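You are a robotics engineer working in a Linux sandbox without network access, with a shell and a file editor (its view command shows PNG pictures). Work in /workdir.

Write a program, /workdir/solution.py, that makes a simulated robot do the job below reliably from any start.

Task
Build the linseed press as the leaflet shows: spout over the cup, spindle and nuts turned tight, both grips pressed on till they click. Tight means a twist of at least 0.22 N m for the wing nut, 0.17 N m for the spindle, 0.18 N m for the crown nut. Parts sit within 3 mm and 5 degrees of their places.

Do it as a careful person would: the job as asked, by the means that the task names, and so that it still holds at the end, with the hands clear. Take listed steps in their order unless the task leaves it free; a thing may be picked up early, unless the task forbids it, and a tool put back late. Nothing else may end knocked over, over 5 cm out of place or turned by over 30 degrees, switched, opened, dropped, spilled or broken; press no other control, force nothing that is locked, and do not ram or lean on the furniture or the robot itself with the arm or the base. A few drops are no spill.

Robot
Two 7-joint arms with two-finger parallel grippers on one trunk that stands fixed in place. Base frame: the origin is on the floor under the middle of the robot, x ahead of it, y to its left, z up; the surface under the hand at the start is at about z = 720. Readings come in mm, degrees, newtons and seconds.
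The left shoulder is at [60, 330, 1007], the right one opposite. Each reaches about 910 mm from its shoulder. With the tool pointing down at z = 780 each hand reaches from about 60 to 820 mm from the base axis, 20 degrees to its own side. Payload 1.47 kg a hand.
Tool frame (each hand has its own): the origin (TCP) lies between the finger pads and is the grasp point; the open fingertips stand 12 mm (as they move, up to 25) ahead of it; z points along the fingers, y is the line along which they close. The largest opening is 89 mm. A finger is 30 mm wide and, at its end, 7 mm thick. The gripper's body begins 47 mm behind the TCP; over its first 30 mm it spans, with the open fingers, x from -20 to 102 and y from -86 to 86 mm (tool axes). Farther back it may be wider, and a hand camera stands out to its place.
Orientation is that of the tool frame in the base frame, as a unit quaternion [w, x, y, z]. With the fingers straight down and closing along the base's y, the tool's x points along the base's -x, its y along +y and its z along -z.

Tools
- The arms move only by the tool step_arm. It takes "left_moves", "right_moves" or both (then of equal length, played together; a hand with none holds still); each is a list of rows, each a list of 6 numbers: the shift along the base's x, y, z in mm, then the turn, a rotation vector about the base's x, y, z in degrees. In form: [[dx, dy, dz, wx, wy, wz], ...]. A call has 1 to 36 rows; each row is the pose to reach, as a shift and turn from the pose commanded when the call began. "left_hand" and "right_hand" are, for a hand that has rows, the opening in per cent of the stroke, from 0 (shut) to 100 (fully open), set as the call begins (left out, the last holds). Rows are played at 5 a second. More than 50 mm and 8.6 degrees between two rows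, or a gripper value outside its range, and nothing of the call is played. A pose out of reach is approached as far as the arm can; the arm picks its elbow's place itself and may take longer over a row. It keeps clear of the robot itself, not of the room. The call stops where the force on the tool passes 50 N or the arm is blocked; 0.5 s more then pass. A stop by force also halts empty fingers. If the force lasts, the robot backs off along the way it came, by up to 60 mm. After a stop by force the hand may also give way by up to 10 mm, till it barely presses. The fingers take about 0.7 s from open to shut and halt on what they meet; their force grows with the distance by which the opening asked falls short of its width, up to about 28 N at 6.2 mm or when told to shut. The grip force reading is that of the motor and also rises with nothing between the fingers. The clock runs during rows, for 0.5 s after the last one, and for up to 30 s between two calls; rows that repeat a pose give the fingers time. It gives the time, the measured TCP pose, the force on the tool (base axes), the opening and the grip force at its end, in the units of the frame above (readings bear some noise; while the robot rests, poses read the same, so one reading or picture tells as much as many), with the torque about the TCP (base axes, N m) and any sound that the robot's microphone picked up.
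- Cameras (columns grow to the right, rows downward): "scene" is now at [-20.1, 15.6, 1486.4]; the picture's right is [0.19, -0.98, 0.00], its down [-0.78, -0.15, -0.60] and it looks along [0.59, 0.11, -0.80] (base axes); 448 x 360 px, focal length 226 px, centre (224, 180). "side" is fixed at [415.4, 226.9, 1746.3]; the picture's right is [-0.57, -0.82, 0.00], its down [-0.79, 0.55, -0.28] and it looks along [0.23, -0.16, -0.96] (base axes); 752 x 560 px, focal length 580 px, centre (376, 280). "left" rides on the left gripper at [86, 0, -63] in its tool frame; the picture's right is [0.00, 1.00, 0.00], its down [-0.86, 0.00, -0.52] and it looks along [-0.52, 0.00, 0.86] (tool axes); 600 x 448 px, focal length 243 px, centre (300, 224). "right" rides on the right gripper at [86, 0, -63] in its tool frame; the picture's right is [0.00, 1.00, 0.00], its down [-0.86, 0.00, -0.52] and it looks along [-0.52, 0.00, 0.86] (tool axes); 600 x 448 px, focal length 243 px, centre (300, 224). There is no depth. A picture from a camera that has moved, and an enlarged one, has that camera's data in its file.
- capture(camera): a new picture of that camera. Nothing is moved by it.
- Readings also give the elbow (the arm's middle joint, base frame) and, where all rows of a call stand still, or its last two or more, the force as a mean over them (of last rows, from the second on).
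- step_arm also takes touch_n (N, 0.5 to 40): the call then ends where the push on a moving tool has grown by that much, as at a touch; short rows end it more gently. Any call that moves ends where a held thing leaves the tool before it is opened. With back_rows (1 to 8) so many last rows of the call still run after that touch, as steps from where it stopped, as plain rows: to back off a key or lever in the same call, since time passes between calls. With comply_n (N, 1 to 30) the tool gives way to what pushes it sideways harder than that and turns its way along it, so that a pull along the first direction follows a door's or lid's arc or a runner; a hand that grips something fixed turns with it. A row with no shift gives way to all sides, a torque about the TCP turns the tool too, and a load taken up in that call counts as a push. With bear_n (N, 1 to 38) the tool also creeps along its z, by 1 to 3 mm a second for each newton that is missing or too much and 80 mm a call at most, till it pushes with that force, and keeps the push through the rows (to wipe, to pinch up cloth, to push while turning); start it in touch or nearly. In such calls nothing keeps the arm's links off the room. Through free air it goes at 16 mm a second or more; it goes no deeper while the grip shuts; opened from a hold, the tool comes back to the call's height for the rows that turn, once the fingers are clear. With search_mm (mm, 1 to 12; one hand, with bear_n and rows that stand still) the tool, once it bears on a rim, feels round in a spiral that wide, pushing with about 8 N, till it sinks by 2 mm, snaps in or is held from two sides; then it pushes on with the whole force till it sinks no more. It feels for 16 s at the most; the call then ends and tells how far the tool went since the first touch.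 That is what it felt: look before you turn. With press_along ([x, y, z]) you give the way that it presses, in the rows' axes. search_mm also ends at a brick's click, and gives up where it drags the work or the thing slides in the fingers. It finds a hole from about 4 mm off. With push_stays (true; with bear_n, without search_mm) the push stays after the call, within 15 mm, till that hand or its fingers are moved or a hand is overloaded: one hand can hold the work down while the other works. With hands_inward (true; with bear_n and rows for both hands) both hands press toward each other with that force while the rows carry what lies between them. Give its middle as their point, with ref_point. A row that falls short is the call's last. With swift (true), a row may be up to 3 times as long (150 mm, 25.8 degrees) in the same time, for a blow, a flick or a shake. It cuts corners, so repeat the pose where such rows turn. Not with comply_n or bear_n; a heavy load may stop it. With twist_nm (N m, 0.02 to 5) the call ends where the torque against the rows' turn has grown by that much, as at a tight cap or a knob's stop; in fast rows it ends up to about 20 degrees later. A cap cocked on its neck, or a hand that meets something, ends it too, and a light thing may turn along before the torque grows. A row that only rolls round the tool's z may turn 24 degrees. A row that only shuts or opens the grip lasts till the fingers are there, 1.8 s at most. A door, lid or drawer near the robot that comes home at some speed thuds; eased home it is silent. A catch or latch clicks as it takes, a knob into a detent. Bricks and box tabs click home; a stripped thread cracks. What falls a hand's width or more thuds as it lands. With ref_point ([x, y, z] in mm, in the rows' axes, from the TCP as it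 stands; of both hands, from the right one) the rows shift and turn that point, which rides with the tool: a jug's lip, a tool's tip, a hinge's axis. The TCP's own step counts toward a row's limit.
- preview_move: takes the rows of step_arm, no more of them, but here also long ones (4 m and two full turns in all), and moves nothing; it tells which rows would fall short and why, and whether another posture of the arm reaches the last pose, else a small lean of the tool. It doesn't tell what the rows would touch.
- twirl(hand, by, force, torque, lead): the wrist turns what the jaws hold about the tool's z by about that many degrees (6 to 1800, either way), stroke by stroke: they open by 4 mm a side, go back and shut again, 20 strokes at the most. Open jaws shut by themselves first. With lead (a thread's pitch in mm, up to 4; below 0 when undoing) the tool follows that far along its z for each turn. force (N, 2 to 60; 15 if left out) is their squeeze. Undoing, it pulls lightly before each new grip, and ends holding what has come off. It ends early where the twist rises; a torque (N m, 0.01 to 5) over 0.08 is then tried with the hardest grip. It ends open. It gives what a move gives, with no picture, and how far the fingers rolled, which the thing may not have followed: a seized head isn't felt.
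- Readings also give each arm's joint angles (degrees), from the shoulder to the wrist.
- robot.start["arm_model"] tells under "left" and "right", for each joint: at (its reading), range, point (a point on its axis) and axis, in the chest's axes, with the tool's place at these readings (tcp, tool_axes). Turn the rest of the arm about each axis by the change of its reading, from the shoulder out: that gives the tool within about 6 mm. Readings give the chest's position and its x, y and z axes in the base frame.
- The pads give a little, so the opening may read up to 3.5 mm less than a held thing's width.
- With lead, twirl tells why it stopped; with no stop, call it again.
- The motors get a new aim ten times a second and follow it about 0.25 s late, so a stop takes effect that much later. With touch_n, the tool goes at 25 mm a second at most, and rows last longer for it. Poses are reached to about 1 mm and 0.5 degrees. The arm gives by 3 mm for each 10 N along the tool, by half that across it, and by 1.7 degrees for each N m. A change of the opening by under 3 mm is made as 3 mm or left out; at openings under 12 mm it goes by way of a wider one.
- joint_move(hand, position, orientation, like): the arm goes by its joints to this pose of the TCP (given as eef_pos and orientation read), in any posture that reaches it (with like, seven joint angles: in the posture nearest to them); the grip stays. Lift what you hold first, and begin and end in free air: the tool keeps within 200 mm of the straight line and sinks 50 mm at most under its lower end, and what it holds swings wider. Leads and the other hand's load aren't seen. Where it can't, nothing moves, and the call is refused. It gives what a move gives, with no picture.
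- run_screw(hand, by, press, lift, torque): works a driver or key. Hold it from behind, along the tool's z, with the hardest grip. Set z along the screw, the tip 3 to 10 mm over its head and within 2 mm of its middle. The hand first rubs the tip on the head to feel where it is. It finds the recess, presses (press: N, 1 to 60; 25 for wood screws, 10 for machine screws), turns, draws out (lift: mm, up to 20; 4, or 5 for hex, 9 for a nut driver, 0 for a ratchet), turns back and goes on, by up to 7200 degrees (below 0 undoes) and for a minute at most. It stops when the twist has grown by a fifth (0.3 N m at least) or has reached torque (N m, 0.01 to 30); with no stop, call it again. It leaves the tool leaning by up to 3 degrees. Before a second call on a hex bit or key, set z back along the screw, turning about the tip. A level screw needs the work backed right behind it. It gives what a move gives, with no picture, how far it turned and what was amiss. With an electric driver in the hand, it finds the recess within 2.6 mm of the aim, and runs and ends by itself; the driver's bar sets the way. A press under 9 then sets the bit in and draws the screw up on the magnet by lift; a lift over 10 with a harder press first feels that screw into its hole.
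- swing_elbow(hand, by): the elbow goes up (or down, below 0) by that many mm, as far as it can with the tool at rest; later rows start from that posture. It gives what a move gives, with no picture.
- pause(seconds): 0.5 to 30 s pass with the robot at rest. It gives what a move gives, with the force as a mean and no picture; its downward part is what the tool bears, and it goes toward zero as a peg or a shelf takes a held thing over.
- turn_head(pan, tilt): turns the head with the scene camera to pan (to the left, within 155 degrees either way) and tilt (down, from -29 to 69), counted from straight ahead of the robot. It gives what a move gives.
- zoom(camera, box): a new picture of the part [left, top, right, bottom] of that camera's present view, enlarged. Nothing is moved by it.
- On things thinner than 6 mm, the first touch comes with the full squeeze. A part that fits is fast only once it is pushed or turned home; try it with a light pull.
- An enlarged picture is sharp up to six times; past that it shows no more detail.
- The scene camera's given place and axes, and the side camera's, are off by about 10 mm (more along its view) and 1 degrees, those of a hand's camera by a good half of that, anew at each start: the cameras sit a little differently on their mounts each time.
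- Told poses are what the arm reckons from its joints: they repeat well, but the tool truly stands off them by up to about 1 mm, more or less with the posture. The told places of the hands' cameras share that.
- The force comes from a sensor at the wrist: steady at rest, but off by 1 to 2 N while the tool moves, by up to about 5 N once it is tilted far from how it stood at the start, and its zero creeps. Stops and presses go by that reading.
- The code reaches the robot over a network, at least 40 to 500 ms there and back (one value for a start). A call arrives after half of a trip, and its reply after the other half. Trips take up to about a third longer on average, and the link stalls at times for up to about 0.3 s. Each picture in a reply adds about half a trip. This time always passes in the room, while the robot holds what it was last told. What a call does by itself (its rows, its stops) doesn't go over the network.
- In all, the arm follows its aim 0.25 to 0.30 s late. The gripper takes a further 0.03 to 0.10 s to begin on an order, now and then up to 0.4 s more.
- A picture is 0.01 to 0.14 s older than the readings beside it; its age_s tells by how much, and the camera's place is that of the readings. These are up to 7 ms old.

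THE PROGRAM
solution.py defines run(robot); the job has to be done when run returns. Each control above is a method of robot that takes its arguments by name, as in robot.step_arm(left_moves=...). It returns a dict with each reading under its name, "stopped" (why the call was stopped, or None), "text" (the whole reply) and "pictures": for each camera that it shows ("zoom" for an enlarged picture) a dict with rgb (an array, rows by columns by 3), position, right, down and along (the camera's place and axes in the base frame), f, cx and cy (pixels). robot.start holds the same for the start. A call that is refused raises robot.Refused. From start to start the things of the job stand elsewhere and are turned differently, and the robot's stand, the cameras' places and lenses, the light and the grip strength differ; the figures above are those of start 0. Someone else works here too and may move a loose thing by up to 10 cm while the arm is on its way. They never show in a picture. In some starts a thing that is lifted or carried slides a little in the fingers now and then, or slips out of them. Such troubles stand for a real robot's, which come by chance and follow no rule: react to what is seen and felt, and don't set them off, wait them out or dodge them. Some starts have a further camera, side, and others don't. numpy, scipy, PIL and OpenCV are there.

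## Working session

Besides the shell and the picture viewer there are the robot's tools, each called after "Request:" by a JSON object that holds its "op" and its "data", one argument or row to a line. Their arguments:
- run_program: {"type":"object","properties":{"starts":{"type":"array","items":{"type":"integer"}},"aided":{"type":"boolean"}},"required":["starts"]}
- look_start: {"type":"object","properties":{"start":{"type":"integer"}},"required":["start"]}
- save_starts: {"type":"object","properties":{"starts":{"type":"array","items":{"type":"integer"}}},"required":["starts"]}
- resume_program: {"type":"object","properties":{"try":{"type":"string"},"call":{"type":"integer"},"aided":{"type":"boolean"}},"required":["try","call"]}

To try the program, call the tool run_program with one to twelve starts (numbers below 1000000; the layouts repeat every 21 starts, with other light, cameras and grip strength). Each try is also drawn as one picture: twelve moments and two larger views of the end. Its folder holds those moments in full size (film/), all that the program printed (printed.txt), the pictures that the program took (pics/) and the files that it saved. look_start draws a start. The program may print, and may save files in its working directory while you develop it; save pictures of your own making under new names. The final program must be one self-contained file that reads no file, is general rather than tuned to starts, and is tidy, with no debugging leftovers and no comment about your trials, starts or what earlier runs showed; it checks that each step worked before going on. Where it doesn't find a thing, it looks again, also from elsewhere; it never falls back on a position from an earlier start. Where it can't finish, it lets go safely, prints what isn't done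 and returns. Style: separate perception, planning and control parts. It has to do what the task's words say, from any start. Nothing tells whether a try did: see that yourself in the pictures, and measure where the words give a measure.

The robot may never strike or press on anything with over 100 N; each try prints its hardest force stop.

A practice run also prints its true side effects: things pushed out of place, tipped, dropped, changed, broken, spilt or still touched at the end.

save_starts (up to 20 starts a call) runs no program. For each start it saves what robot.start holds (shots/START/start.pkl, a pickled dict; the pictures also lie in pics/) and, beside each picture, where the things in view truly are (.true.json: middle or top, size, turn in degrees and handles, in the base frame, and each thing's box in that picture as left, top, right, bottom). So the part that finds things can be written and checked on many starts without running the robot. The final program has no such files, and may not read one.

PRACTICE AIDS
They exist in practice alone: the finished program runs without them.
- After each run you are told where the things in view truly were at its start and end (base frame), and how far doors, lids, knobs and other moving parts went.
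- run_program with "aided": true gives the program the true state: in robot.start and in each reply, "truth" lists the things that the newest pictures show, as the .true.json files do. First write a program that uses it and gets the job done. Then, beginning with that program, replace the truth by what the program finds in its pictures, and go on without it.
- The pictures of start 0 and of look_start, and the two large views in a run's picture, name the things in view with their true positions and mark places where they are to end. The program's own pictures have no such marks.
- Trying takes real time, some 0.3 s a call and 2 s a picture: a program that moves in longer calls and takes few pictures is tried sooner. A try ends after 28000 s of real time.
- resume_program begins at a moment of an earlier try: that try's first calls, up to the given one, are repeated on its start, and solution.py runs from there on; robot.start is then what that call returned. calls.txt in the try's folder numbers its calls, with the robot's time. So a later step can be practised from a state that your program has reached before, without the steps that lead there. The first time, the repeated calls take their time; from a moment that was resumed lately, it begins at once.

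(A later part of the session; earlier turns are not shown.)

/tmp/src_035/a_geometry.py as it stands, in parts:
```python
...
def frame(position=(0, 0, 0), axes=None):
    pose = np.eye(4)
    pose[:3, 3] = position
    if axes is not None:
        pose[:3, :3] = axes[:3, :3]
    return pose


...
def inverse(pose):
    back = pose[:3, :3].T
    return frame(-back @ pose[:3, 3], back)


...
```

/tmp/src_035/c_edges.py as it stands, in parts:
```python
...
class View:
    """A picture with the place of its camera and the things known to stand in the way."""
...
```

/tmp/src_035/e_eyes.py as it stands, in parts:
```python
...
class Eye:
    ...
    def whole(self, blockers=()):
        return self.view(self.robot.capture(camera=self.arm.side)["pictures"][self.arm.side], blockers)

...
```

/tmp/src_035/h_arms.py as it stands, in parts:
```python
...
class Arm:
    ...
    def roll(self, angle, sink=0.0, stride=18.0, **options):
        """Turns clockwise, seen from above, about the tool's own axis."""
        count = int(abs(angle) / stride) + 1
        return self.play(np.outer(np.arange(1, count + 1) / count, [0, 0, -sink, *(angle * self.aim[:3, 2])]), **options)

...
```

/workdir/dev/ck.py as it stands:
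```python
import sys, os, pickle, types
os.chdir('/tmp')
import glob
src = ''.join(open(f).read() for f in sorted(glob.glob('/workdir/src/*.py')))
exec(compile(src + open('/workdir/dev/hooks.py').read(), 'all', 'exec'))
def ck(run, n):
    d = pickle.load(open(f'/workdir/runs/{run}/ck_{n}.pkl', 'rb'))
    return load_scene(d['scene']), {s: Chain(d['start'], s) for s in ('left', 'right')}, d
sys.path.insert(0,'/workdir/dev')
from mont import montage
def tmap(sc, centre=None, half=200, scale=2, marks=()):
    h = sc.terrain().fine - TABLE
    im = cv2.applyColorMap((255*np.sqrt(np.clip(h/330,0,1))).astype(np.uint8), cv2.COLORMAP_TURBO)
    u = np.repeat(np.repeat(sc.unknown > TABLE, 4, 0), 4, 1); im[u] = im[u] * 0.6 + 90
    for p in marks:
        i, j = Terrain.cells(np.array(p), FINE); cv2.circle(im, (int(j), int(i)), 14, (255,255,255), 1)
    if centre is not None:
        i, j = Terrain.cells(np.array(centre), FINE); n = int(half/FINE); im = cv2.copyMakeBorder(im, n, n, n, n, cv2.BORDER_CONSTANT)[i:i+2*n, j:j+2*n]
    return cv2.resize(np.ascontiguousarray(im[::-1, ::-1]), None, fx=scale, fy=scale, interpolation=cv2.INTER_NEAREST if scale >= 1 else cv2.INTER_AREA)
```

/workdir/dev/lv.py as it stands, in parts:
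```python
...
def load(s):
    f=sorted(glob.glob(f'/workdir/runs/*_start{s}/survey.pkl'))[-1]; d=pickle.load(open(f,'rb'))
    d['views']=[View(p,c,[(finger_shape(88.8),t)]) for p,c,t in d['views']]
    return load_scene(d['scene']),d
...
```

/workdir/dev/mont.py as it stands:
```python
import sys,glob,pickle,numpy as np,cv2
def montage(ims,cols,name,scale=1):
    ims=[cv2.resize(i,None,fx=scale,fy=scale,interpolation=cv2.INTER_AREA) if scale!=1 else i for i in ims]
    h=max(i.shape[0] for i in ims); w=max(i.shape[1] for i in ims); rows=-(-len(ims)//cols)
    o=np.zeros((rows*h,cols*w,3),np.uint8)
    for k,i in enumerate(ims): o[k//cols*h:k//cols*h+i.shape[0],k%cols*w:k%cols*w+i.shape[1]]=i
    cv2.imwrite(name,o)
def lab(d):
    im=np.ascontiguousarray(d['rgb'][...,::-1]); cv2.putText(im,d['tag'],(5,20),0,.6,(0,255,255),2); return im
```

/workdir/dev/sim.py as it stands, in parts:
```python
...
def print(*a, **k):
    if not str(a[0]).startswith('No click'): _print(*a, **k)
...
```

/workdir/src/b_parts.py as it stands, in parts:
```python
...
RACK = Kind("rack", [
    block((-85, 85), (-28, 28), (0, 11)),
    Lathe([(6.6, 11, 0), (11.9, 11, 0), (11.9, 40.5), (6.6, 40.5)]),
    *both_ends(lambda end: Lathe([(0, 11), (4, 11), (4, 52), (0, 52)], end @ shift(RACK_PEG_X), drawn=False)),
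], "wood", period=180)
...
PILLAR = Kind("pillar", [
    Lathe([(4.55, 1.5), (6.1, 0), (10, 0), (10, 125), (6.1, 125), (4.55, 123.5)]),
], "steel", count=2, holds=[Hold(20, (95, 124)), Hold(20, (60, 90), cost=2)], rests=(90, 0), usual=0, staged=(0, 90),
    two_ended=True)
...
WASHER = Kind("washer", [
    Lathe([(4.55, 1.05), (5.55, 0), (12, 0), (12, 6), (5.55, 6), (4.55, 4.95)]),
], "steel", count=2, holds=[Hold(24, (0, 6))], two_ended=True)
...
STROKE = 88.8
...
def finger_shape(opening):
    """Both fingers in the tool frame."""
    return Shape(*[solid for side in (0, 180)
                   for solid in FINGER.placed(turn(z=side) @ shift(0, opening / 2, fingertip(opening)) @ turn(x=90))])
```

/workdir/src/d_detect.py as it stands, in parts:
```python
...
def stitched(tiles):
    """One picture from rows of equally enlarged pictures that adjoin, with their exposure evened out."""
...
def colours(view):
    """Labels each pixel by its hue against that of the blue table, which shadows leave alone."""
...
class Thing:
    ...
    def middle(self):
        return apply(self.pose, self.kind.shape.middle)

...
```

View /tmp/m.png

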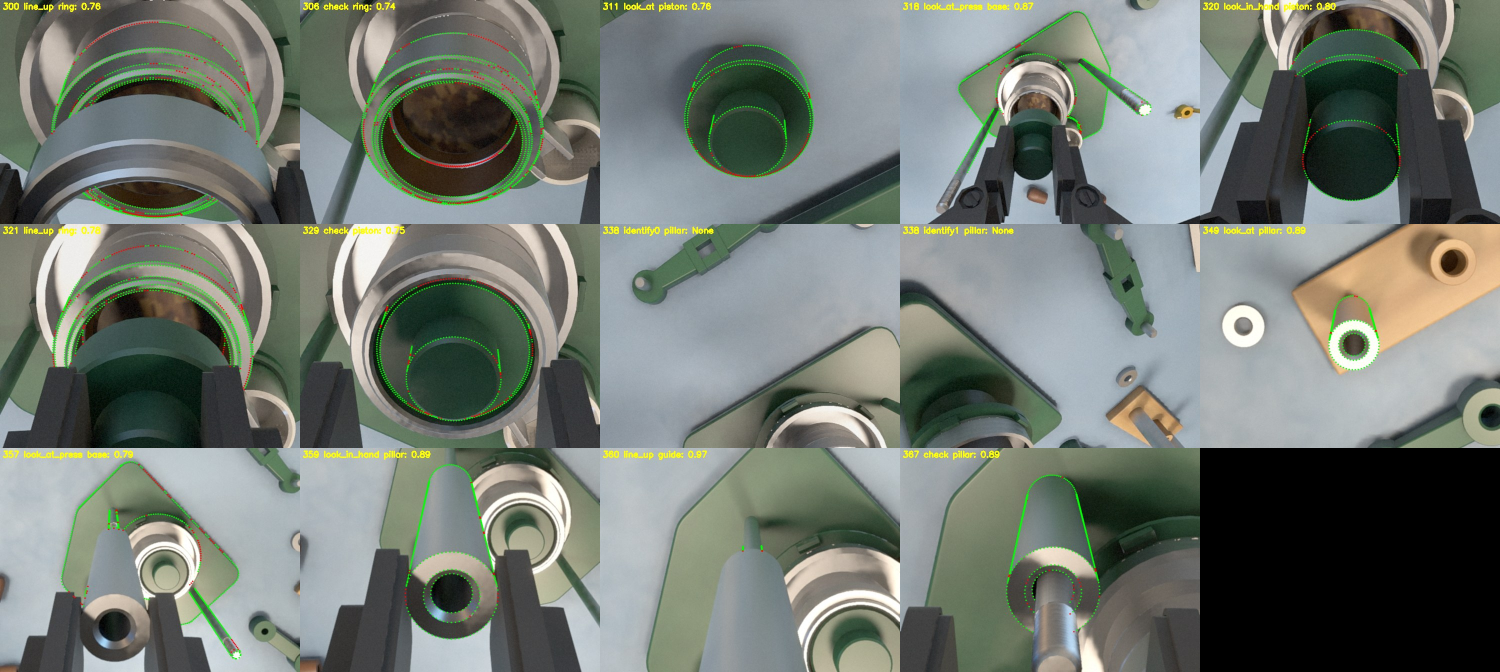

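```bash
cd /workdir; N=70 W=200 ./lg 036_start30 40 300 "TROUBLE|STEP|identify|HINT|STOCK"; python3 - <<'E'
exec(open('/workdir/dev/ck.py').read())
ims=[]
for n in (46,329,367):
    sc,ch,d=ck('036_start30',n); print(n,[(t.kind.name,t.middle.round().tolist()) for t in sc.loose if t.kind in (PILLAR,RACK,WASHER)]); ims.append(tmap(sc,(650,-100),350,1))
cv2.imwrite('/tmp/m.png',np.hstack(ims))
E
```

```text
[46] TAKE_STOCK {rack: 1 crosshead: 1 spindle: 1 pillar: 2}
[46] =========== STEP 0 cup cpu 14 wall 95
[65] =========== STEP 1 pan cpu 24 wall 176
[76] TROUBLE the pan slipped out of the fingers
[86] TAKE_STOCK {rack: 1 pan: 1 pillar: 2}
[86] HINTS [[710.0 139.0 720.0] [596.0 11.0 774.0] [633.0 -20.0 735.0] [897.0 200.0 720.0]]
[92] FIT identify pan spot [710.46 138.99 720.] 0.82 n=1023 mid [709.29 137.81 737.84] lean 9
[110] =========== STEP 2 plate cpu 165 wall 516
[132] =========== STEP 3 ring cpu 167 wall 552
[141] TROUBLE the ring slipped out of the fingers
[151] FIT identify ring spot [661.29 412.54 720.] 0.77 n=1590 mid [660.09 412.56 730.68] lean 1
[171] =========== STEP 4 puck cpu 179 wall 618
[183] TROUBLE the puck slipped out of the fingers
[192] TAKE_STOCK {rack: 1 puck: 1 pillar: 2}
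[192] HINTS [[628.0 309.0 720.0] [611.0 23.0 786.0]]
[198] FIT identify puck spot [627.51 308.62 720.] 0.73 n=471 mid [628.07 308.15 740.42] lean 90
[216] TROUBLE the puck slipped out of the fingers
[227] FIT identify puck spot [612.6 44.64 787.2] 0.73 n=451 mid [609.66 45.64 800.4] lean 1
[228] =========== STEP 5 ring cpu 185 wall 691
[249] =========== STEP 6 ring cpu 188 wall 729
[258] TROUBLE the ring slipped out of the fingers
[268] FIT identify ring spot [762.64 408.16 720.] 0.78 n=1601 mid [763.12 408.94 731.64] lean 1
[276] TROUBLE the ring slipped out of the fingers
[286] FIT identify ring spot [763.83 408.83 720.] 0.77 n=1601 mid [762.93 408.62 730.96] lean 1
46 [('washer', [746.0, -75.0, 723.0]), ('washer', [209.0, 72.0, 723.0])]
329 [('washer', [746.0, -75.0, 723.0]), ('washer', [209.0, 72.0, 723.0])]
367 [('washer', [746.0, -75.0, 723.0]), ('washer', [209.0, 72.0, 723.0]), ('rack', [741.0, -195.0, 746.0]), ('pillar', [750.0, -254.0, 794.0])]
```

View /tmp/m.png

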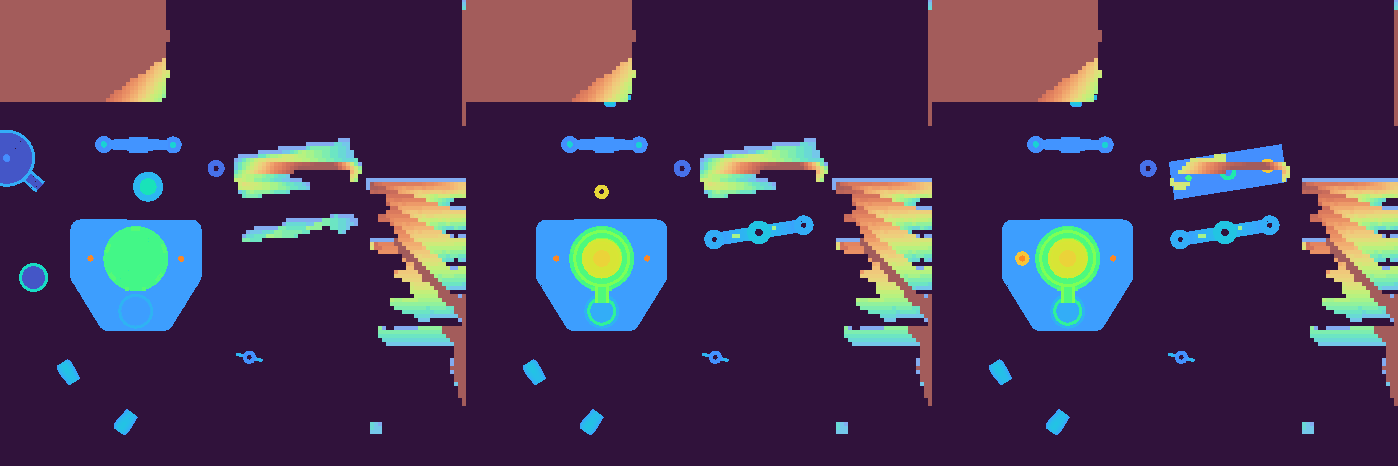

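```bash
cd /workdir; N=30 W=200 ./lg 036_start30 0 46 "CALIB|J "; cat > dev/pics.py <<'E'
exec(open('/workdir/dev/ck.py').read())
import json
from PIL import Image
def allpics(run):
    calls = [int(l.split()[0]) for l in open(f'/workdir/runs/{run}/calls.txt') if l.split()[-1] in ('zoom', 'capture')]
    fs = sorted((f for f in glob.glob(f'/workdir/runs/{run}/pics/*.json') if not os.path.basename(f).startswith('000') and 'true' not in f), key=lambda p: int(os.path.basename(p).split('_')[0]))
    return dict(zip(calls, fs))
def loadpic(f):
    j = json.load(open(f)); j['rgb'] = np.array(Image.open(f[:-5] + '.png').convert('RGB')); return j
def camof(j): return frame(j['position'], np.column_stack([j['right'], j['down'], j['along']]))
def mount0(d, side):
    s = d['start']; t0 = frame(s[side + '_eef_pos'], Rotation.from_quat(np.roll(s[side + '_orientation'], -1)).as_matrix())
    return inverse(t0) @ camof(s['pictures'][side])
def viewof(j, d, side, width=STROKE):
    tool = camof(j) @ inverse(mount0(d, side)); u, _, vt = np.linalg.svd(tool[:3, :3]); tool[:3, :3] = u @ vt
    return View(j, tool @ d['mounts'][side], [(finger_shape(width), tool)])
def survey_views(run):
    ps = allpics(run); d = pickle.load(open(f'/workdir/runs/{run}/ck_46.pkl', 'rb')); ks = sorted(ps); sharp, whole = [], []
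    for i, k in enumerate(ks):
        if k <= 46 and 'zoom' not in ps[k]:
            side = 'left' if 'left' in ps[k] else 'right'; t = [loadpic(ps[q]) for q in ks[i - 4:i]]
            sharp.append(viewof(stitched([t[:2], t[2:]]), d, side)); whole.append(viewof(loadpic(ps[k]), d, side))
    return sharp, whole, d
PAL = np.array([(120,60,0),(200,200,200),(0,160,0),(0,220,255),(40,90,170),(255,0,255),(255,255,255),(0,0,0)], np.uint8)
def show(views, f='/tmp/m.png', w=370):
    rows = [np.hstack([cv2.resize(im, (w, int(w*.746)), interpolation=cv2.INTER_AREA) for im in ims]) for vs in views for ims in ([v.rgb[..., ::-1] for v in vs], [PAL[colours(v)] for v in vs])]
    cv2.imwrite(f, np.vstack(rows))
E
python3 - <<'E'
exec(open('/workdir/dev/pics.py').read())
s,w,d=survey_views('036_start30'); show([s,w])
E
```

```text
[3] 6.5 J l {position: [687.7 240.0 1083.5]} -> [687.9 239.9 1083.6] F [0.0 0.1 -0.1] w 88.9 [10 17 -1 82 -2 63 10] 
[13] CALIBRATE 0.70
[19] 19.4 J r {position: [687.7 -240.0 1083.5]} -> [687.7 -240.2 1083.5] F [0.3 0.1 0.3] w 88.9 [11 17 -2 82 -2 63 10] 
[29] CALIBRATE 0.75
[35] 30.5 J l {position: [377.7 240.0 1083.5]} -> [376.9 240.1 1083.4] F [-0.1 0.3 -0.2] w 88.9 [19 -44 1 140 -6 67 21] 
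[41] 34.2 J r {position: [377.7 -240.0 1083.5]} -> [377.0 -240.4 1083.1] F [-0.1 0.1 -0.1] w 88.9 [18 -44 1 140 -6 67 21] 
```

View /tmp/m.png

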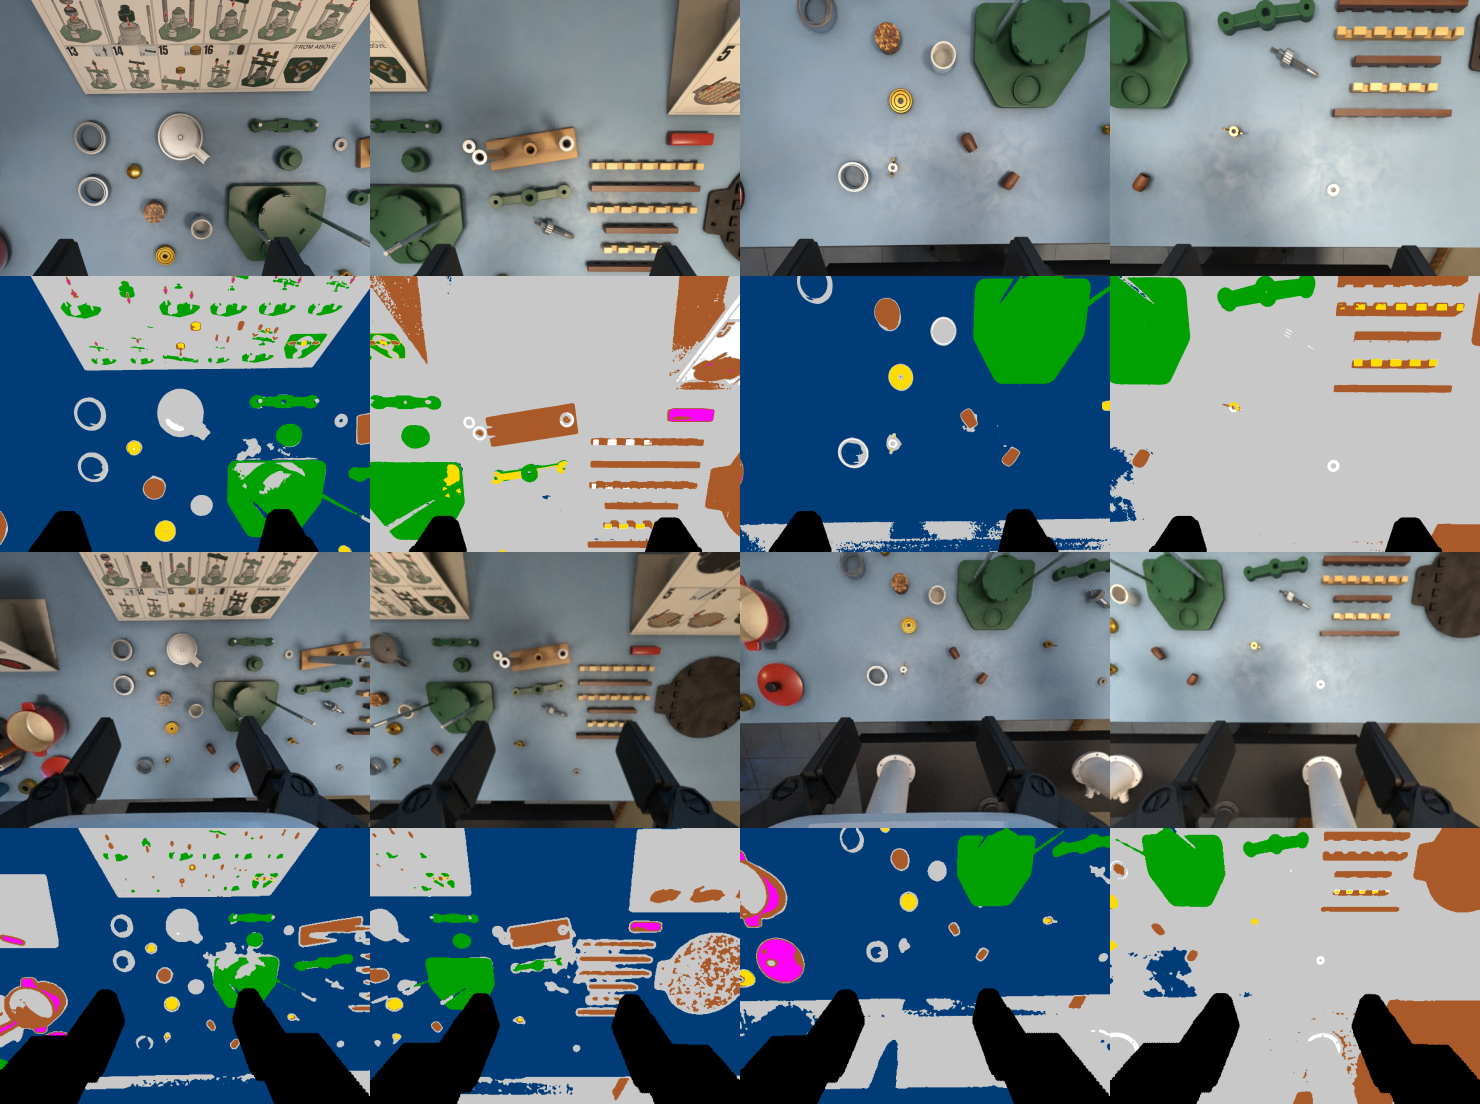

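```bash
cd /workdir && ls && wc -l src/*.py && cat src/d_detect.py
```

```text
dev
lg
mk
pics
runs
shots
solution.py
src
start0
   292 src/a_geometry.py
   183 src/b_parts.py
   270 src/c_edges.py
   272 src/d_detect.py
   133 src/e_eyes.py
   242 src/f_planning.py
   263 src/g_grasps.py
   127 src/h_arms.py
   132 src/i_scene.py
   111 src/j_steps.py
   361 src/k_hands.py
   207 src/l_fitter.py
   183 src/m_job.py
  2776 total


# =============================================================================
# Perception: finding parts on the table
# =============================================================================

COLOURS = ("table", "steel", "green", "brass", "wood", "other", "glare", "unseen")
LIKENESS = {("steel", "glare"): 1, ("brass", "glare"): 0.9, ("brass", "steel"): 0.25, ("brass", "wood"): 0.4,
            ("green", "steel"): 0.2, ("wood", "brass"): 0.4}
PLAN_CELL = 2.0  # mm, the grain of the views from straight above in which parts are sought


def silhouette(view, shape, pose, grow=1.5):
    """The pixels that a shape covers, grown by some mm."""
    mask = np.zeros(view.size[::-1], np.uint8)
    points = apply(pose, shape.surface)
    points = points[view.shows(points, margin=0)]
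    if len(points):
        columns, rows = np.round(view.project(points)).astype(int).T
        mask[rows, columns] = 1
        size = 2 * int(min(np.ceil(grow / view.pixel_size(points.mean(0))), 25)) + 1
        mask = cv2.dilate(mask, cv2.getStructuringElement(cv2.MORPH_ELLIPSE, (size, size)))
    return mask > 0


def stitched(tiles):
    """One picture from rows of equally enlarged pictures that adjoin, with their exposure evened out."""
    def gain(a, b):
        return np.median((a + 1.0) / (b + 1.0), axis=0)

    def joined(pieces, axis):
        for k in range(1, len(pieces)):
            pieces[k] = pieces[k] * gain(pieces[k - 1].take(-1, axis), pieces[k].take(0, axis)).astype(np.float32)
        return np.concatenate(pieces, axis)

    rgb = joined([joined([tile["rgb"].astype(np.float32) for tile in row], 1) for row in tiles], 0)
    return dict(tiles[0][0], rgb=np.clip(rgb, 0, 255).astype(np.uint8))


def colours(view):
    """Labels each pixel by its hue against that of the blue table, which shadows leave alone."""
    smooth = cv2.GaussianBlur(view.rgb.astype(np.float32), (0, 0), 1.3) + 4
    red, blue = np.log(smooth[..., 0] / smooth[..., 1]), np.log(smooth[..., 2] / smooth[..., 1])
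    bluish = (blue - red > 0.15) & (blue > 0.02) & (smooth[..., 1] > 45)
    table = (np.median(red[bluish]), np.median(blue[bluish])) if bluish.mean() > 0.12 else (-0.18, 0.14)
    red, blue = red - table[0], blue - table[1]
    labels = np.select(
        [red > 0.85,
         (red + blue < -0.14) & (red < 0.11),
         (blue < -0.34) & (blue < -0.12 - 1.45 * red),
         red > 0.31,
         (red - blue > 0.13) & (smooth[..., 0] > 235),
         red - blue > 0.13],
        [COLOURS.index(name) for name in ("other", "green", "brass", "wood", "glare", "steel")], 0).astype(np.uint8)
    for shape, pose in view.blockers:
        labels[silhouette(view, shape, pose)] = COLOURS.index("unseen")
    return labels


def from_above(view, labels, z, low, high, cell=PLAN_CELL):
    """The labels as they would lie on a level plane, indexed by x and y from the low corner."""
    camera = np.array([[view.focal, 0, view.centre[0]], [0, view.focal, view.centre[1]], [0, 0, 1]]) @ view.camera[:3, :3].T
    mapping = camera @ np.column_stack([cell * Y, cell * X, np.array([low[0], low[1], z]) - view.eye])
    rows, columns = (np.subtract(high, low) / cell).astype(int)
    return cv2.warpPerspective(labels, mapping, (columns, rows), flags=cv2.WARP_INVERSE_MAP | cv2.INTER_NEAREST,
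                               borderValue=COLOURS.index("unseen"))


@functools.cache
def stencil(kind, rest, angle):
    """A part seen from above: weights that add up to 1 on it, the same round it, and its mean height."""
    points = apply(kind.resting(0, 0, angle, rest), kind.shape.surface)
    half = int(np.abs(points[:, :2]).max() / PLAN_CELL) + 7
    tops = np.zeros((2 * half + 1, 2 * half + 1), np.float32)
    np.maximum.at(tops, tuple(np.round(points[:, :2] / PLAN_CELL).astype(int).T + half), points[:, 2])
    body = (tops > 0).astype(np.uint8)
    away = cv2.distanceTransform(1 - body, cv2.DIST_L2, 3) * PLAN_CELL
    around = (away > 3) & (away < 11)
    return *((mask / mask.sum()).astype(np.float32) for mask in (body, around)), float(points[:, 2].mean())


def proposals(view, labels, kind, rests, low, high):
    """Poses at which a patch of the part's colour, with bare table round it, has about its size and form."""
    found = []
    for rest in rests:
        angles = kind.headings(rest, 10 if np.ptp(kind.shape.corners, axis=0).max() > 70 else 20)
        plan = from_above(view, labels, stencil(kind, rest, angles[0])[2], low, high)
        own = np.array([LIKENESS.get((kind.colour, name), kind.colour == name) for name in COLOURS], np.float32)[plan]
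        crowd = 0.5 * own + np.array([name not in ("table", "unseen") for name in COLOURS], np.float32)[plan]
        answers = np.array([cv2.filter2D(own, -1, body, borderType=cv2.BORDER_CONSTANT) - cv2.filter2D(crowd, -1, around)
                            for body, around, _ in (stencil(kind, rest, angle) for angle in angles)])
        best = answers.max(0)
        for i, j in zip(*np.nonzero((best >= cv2.dilate(best, np.ones((13, 13)))) & (best > 0.18))):
            x, y = low[0] + PLAN_CELL * i, low[1] + PLAN_CELL * j
            likely = [k for k in np.argsort(-answers[:, i, j])[:6] if answers[k, i, j] > best[i, j] - 0.15]
            found.append((float(best[i, j]), [kind.resting(x, y, angles[k], rest) for k in likely]))
    return sorted(found, key=lambda entry: -entry[0])


def on_table_slack(kind, pose, height=1.5):
    """The ways in which a resting part can be off its guessed pose."""
    turning = kind.period or 10 < lean(pose) < 170
    return 4, 4, height, 0, 0, 8 * bool(turning)


class Thing:
    """A part or fixture: where it was last known to be, and where it last rested.

    A studied one has been seen closely from two sides. shifts counts how often a hand has laid it aside.
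    """

    def __init__(self, kind, pose, score=1.0, studied=False):
        self.kind, self.score, self.studied, self.shifts = kind, score, studied, 0
        self.rest_at(pose)

    def rest_at(self, pose):
        """Notes a resting pose. One that is a trifle over or under the table is put right on it."""
        afloat = apply(pose, self.kind.shape.surface)[:, 2].min() - TABLE
        self.pose = self.rested = moved(pose, -afloat * Z) if afloat < 4 else pose

    @property
    def middle(self):
        return apply(self.pose, self.kind.shape.middle)

    @property
    def points(self):
        return apply(self.pose, self.kind.shape.surface)

    @property
    def convincing(self):
        return self.score > (0.55 if self.kind.soft else 0.68)

    def overlaps(self, other):
        """Whether the two would share much of their ground."""
        if norm((self.middle - other.middle)[:2]) > self.kind.shape.radius + other.kind.shape.radius:
            return False
        mine, theirs = (np.unique((thing.points[::3, :2] // 4) @ (4096, 1)) for thing in (self, other))
        return len(np.intersect1d(mine, theirs)) > 0.3 * min(len(mine), len(theirs))


def sight(view, labels, kinds, low, high, tumbled=False):
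    """What could be parts of these kinds in one view, within the given corners of the table."""
    seen = np.array([view.on_level(corner, TABLE) for corner in itertools.product(*zip((0, 0), view.size))])
    if np.all((seen - view.eye) @ view.camera[:3, 2] > 0):
        low, high = np.maximum(low, seen.min(0)[:2]), np.minimum(high, seen.max(0)[:2])
    if np.any(np.subtract(high, low) < 30):
        return []
    labels = labels.copy()
    things = []
    for kind in kinds:
        rests = kind.rests if tumbled else kind.rests[:kind.usual]
        certain, tries = [], (2 + kind.count) * (1 + tumbled)
        for match, poses in proposals(view, labels, kind, rests, low, high):
            if not tries or len(certain) == kind.count:
                break
            if any(Thing(kind, poses[0]).overlaps(other) for other in certain):
                continue
            tries -= 1
            piece = view.around(np.vstack([apply(pose, kind.shape.corners) for pose in poses]), 30)
            fit = locate([piece], kind.shape, poses, 15, on_table_slack(kind, poses[0]), keep=2)
            whole = view.shows(apply(fit.pose, kind.shape.surface[::50])).mean()
            middle, level = apply(fit.pose, kind.shape.middle), apply(frame(poses[0][:3, 3], fit.pose), kind.shape.middle)[2]
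            pose = moved(fit.pose, view.on_level(view.project(middle), level) - middle)
            things.append(Thing(kind, pose, float((fit.score + 0.5 * match) / 1.5 * min(1, 0.4 + 0.7 * whole))))
            if things[-1].score > 0.7:
                labels[silhouette(view, kind.shape, fit.pose, 2.5)] = COLOURS.index("unseen")
                certain.append(things[-1])
    return things


def choose(candidates, wanted, taken=()):
    """The likeliest candidates that leave each other room, as many of each kind as are wanted.

    A candidate counts for more where several views agree on it.
    """
    def support(thing):
        scores = sorted((other.score for other in candidates if other.kind is thing.kind
                         and norm(other.middle - thing.middle) < 5 and other is not thing), reverse=True)
        return thing.score + 0.15 * min(sum(scores[:1]), thing.score)

    chosen = []
    for thing in sorted(candidates, key=support, reverse=True):
        if (thing.score > 0.4 and sum(other.kind is thing.kind for other in chosen) < wanted.get(thing.kind, 0)
                and not any(thing.overlaps(other) for other in (*taken, *chosen))):
            chosen.append(thing)
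    return chosen


def colour_share(view, kind, pose):
    """Whether enough of what a part would cover has its colour, from 0 to 1."""
    if kind.colour == "steel":
        return 1.0
    points = apply(pose, kind.shape.surface[::25])
    points = points[view.shows(points) & ~view.hidden(points)]
    if not len(points):
        return 0.0
    red, green, blue = view.sample(view.project(points), view.rgb)[:, :3].astype(float).T + 4
    own = green > 0.98 * blue if kind.colour == "green" else red > 0.98 * blue
    return min(1.0, 2 * own.mean())


def strays(view, kind, things):
    """Patches of a part's colour that none of the things accounts for: how unlike the part each is, and where."""
    bare = copy.copy(view)
    bare.blockers = view.blockers[:1]
    own = np.array([LIKENESS.get((kind.colour, name), kind.colour == name) > 0.8 for name in COLOURS])[colours(bare)]
    covered = np.zeros(own.shape, bool)
    for thing in things:
        mask = silhouette(view, thing.kind.shape, thing.pose, 3)
        covered |= mask
        if thing.kind.colour == kind.colour or (thing.kind.colour, kind.colour) == ("brass", "steel"):
            own &= ~mask
        elif thing.kind is BASE and kind.colour == "steel":
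            own &= ~silhouette(view, Shape(*BASE.shape.solids[1:3]), thing.pose, 3)
    size = int(2.5 / view.pixel_size(view.on_level(view.size / 2, TABLE))) | 1
    disc = cv2.getStructuringElement(cv2.MORPH_ELLIPSE, (size, size))
    own = cv2.morphologyEx(cv2.morphologyEx(own.astype(np.uint8), cv2.MORPH_CLOSE, disc), cv2.MORPH_OPEN, disc)
    count, patches, facts, centres = cv2.connectedComponentsWithStats(own)
    usual = np.count_nonzero(stencil(kind, kind.rests[0], 0)[0]) * PLAN_CELL ** 2
    found = []
    for k in range(1, count):
        ratio = facts[k, cv2.CC_STAT_AREA] * view.pixel_size(view.on_level(centres[k], TABLE)) ** 2 / usual
        if 0.15 < ratio < 5:
            ray = np.array([view.on_level(centres[k], z) for z in np.arange(TABLE, TABLE + 260, 3)])
            found.append((abs(np.log(ratio)) + 0.6 * covered[patches == k].mean(), ray[np.argmin(view.hidden(ray))]))
    return found


def identify(views, kind, spot, guesses=()):
    """How a part lies on the surface at a spot, from close views of several sides.

    The guesses and the rests that it has on a flat top are tried first, then all ways of leaning.
    """
    levels = {0.0, max(round(spot[2] - TABLE), 0)} if spot[2] < TABLE + 25 else {spot[2] - TABLE}
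    slack = (5, 5, 5, 7, 7, 7 * bool(kind.period))

    def best(attitudes, step, keep):
        rough = []
        for (rest, spin), level in itertools.product(attitudes, levels):
            poses = [moved(kind.resting(*spot[:2], angle, rest, spin), level * Z) for angle in kind.headings(rest, step)]
            rough += sweep(views[0], kind.shape, poses, 20 + 0.3 * kind.shape.radius, keep=2)
        rough.sort(key=lambda fit: -fit.score * fit.points ** 0.2)
        return [refine_in_all(views, kind.shape, fit.pose, slack) for fit in rough[:keep]]

    def evidence(fit):
        return fit.evidence * min(colour_share(view, kind, fit.pose) for view in views)

    fits = [refine_in_all(views, kind.shape, pose, np.multiply(slack, 0.4)) for pose in guesses]
    fits += best([(rest, 0) for rest in kind.rests], 6 if kind.shape.radius > 45 else 12, 16)
    if max(fits, key=evidence, default=Fit(None)).score < 0.7:
        leans = range(12, 91 if kind.two_ended else 180, 13)
        fits += best(itertools.product(leans, range(0, kind.period or 1, 30)), 15, 12)
    fit = max(fits, key=evidence, default=Fit(None))
    return fit if fit.sure and evidence(fit) > 0.6 * fit.evidence else None


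def sight_in_hand(view, kind, tool, in_hand):
    """Fits a held part, which can have slid and turned between the pads. The pose is in the base frame."""
    slack, pads = (2, 0.3, 2, 0.4, 3, 2 * bool(kind.period)), apply(tool, 16 * Z)
    fit = refine([view], kind.shape, tool @ in_hand, slack, tool)
    if fit.score > 0.7:
        return fit

    def turned(angles):
        return [turned_about(tool @ in_hand, pads, angle * tool[:3, 1]) for angle in angles]

    guesses = [moved(pose, depth * tool[:3, 2]) for pose in turned((0, -6, 6, -13, 13, -22, 22)) for depth in (0, 6)]
    nearby = [(refine([view], kind.shape, pose, slack, tool), 0.04) for pose in turned((-4, 4))]
    farther = [(refine([view], kind.shape, rough.pose, (5, 0.3, 5, 0.4, 6, slack[5]), tool), 0.09)
               for rough in sweep(view, kind.shape, guesses, 12, view.camera[:3, :2].T, keep=5)]
    between_pads = [(other, doubt) for other, doubt in nearby + farther if abs((inverse(tool) @ other.pose - in_hand)[1, 3]) < 2]
    return max([(fit, 0), *between_pads], key=lambda entry: entry[0].score - entry[1])[0]
```

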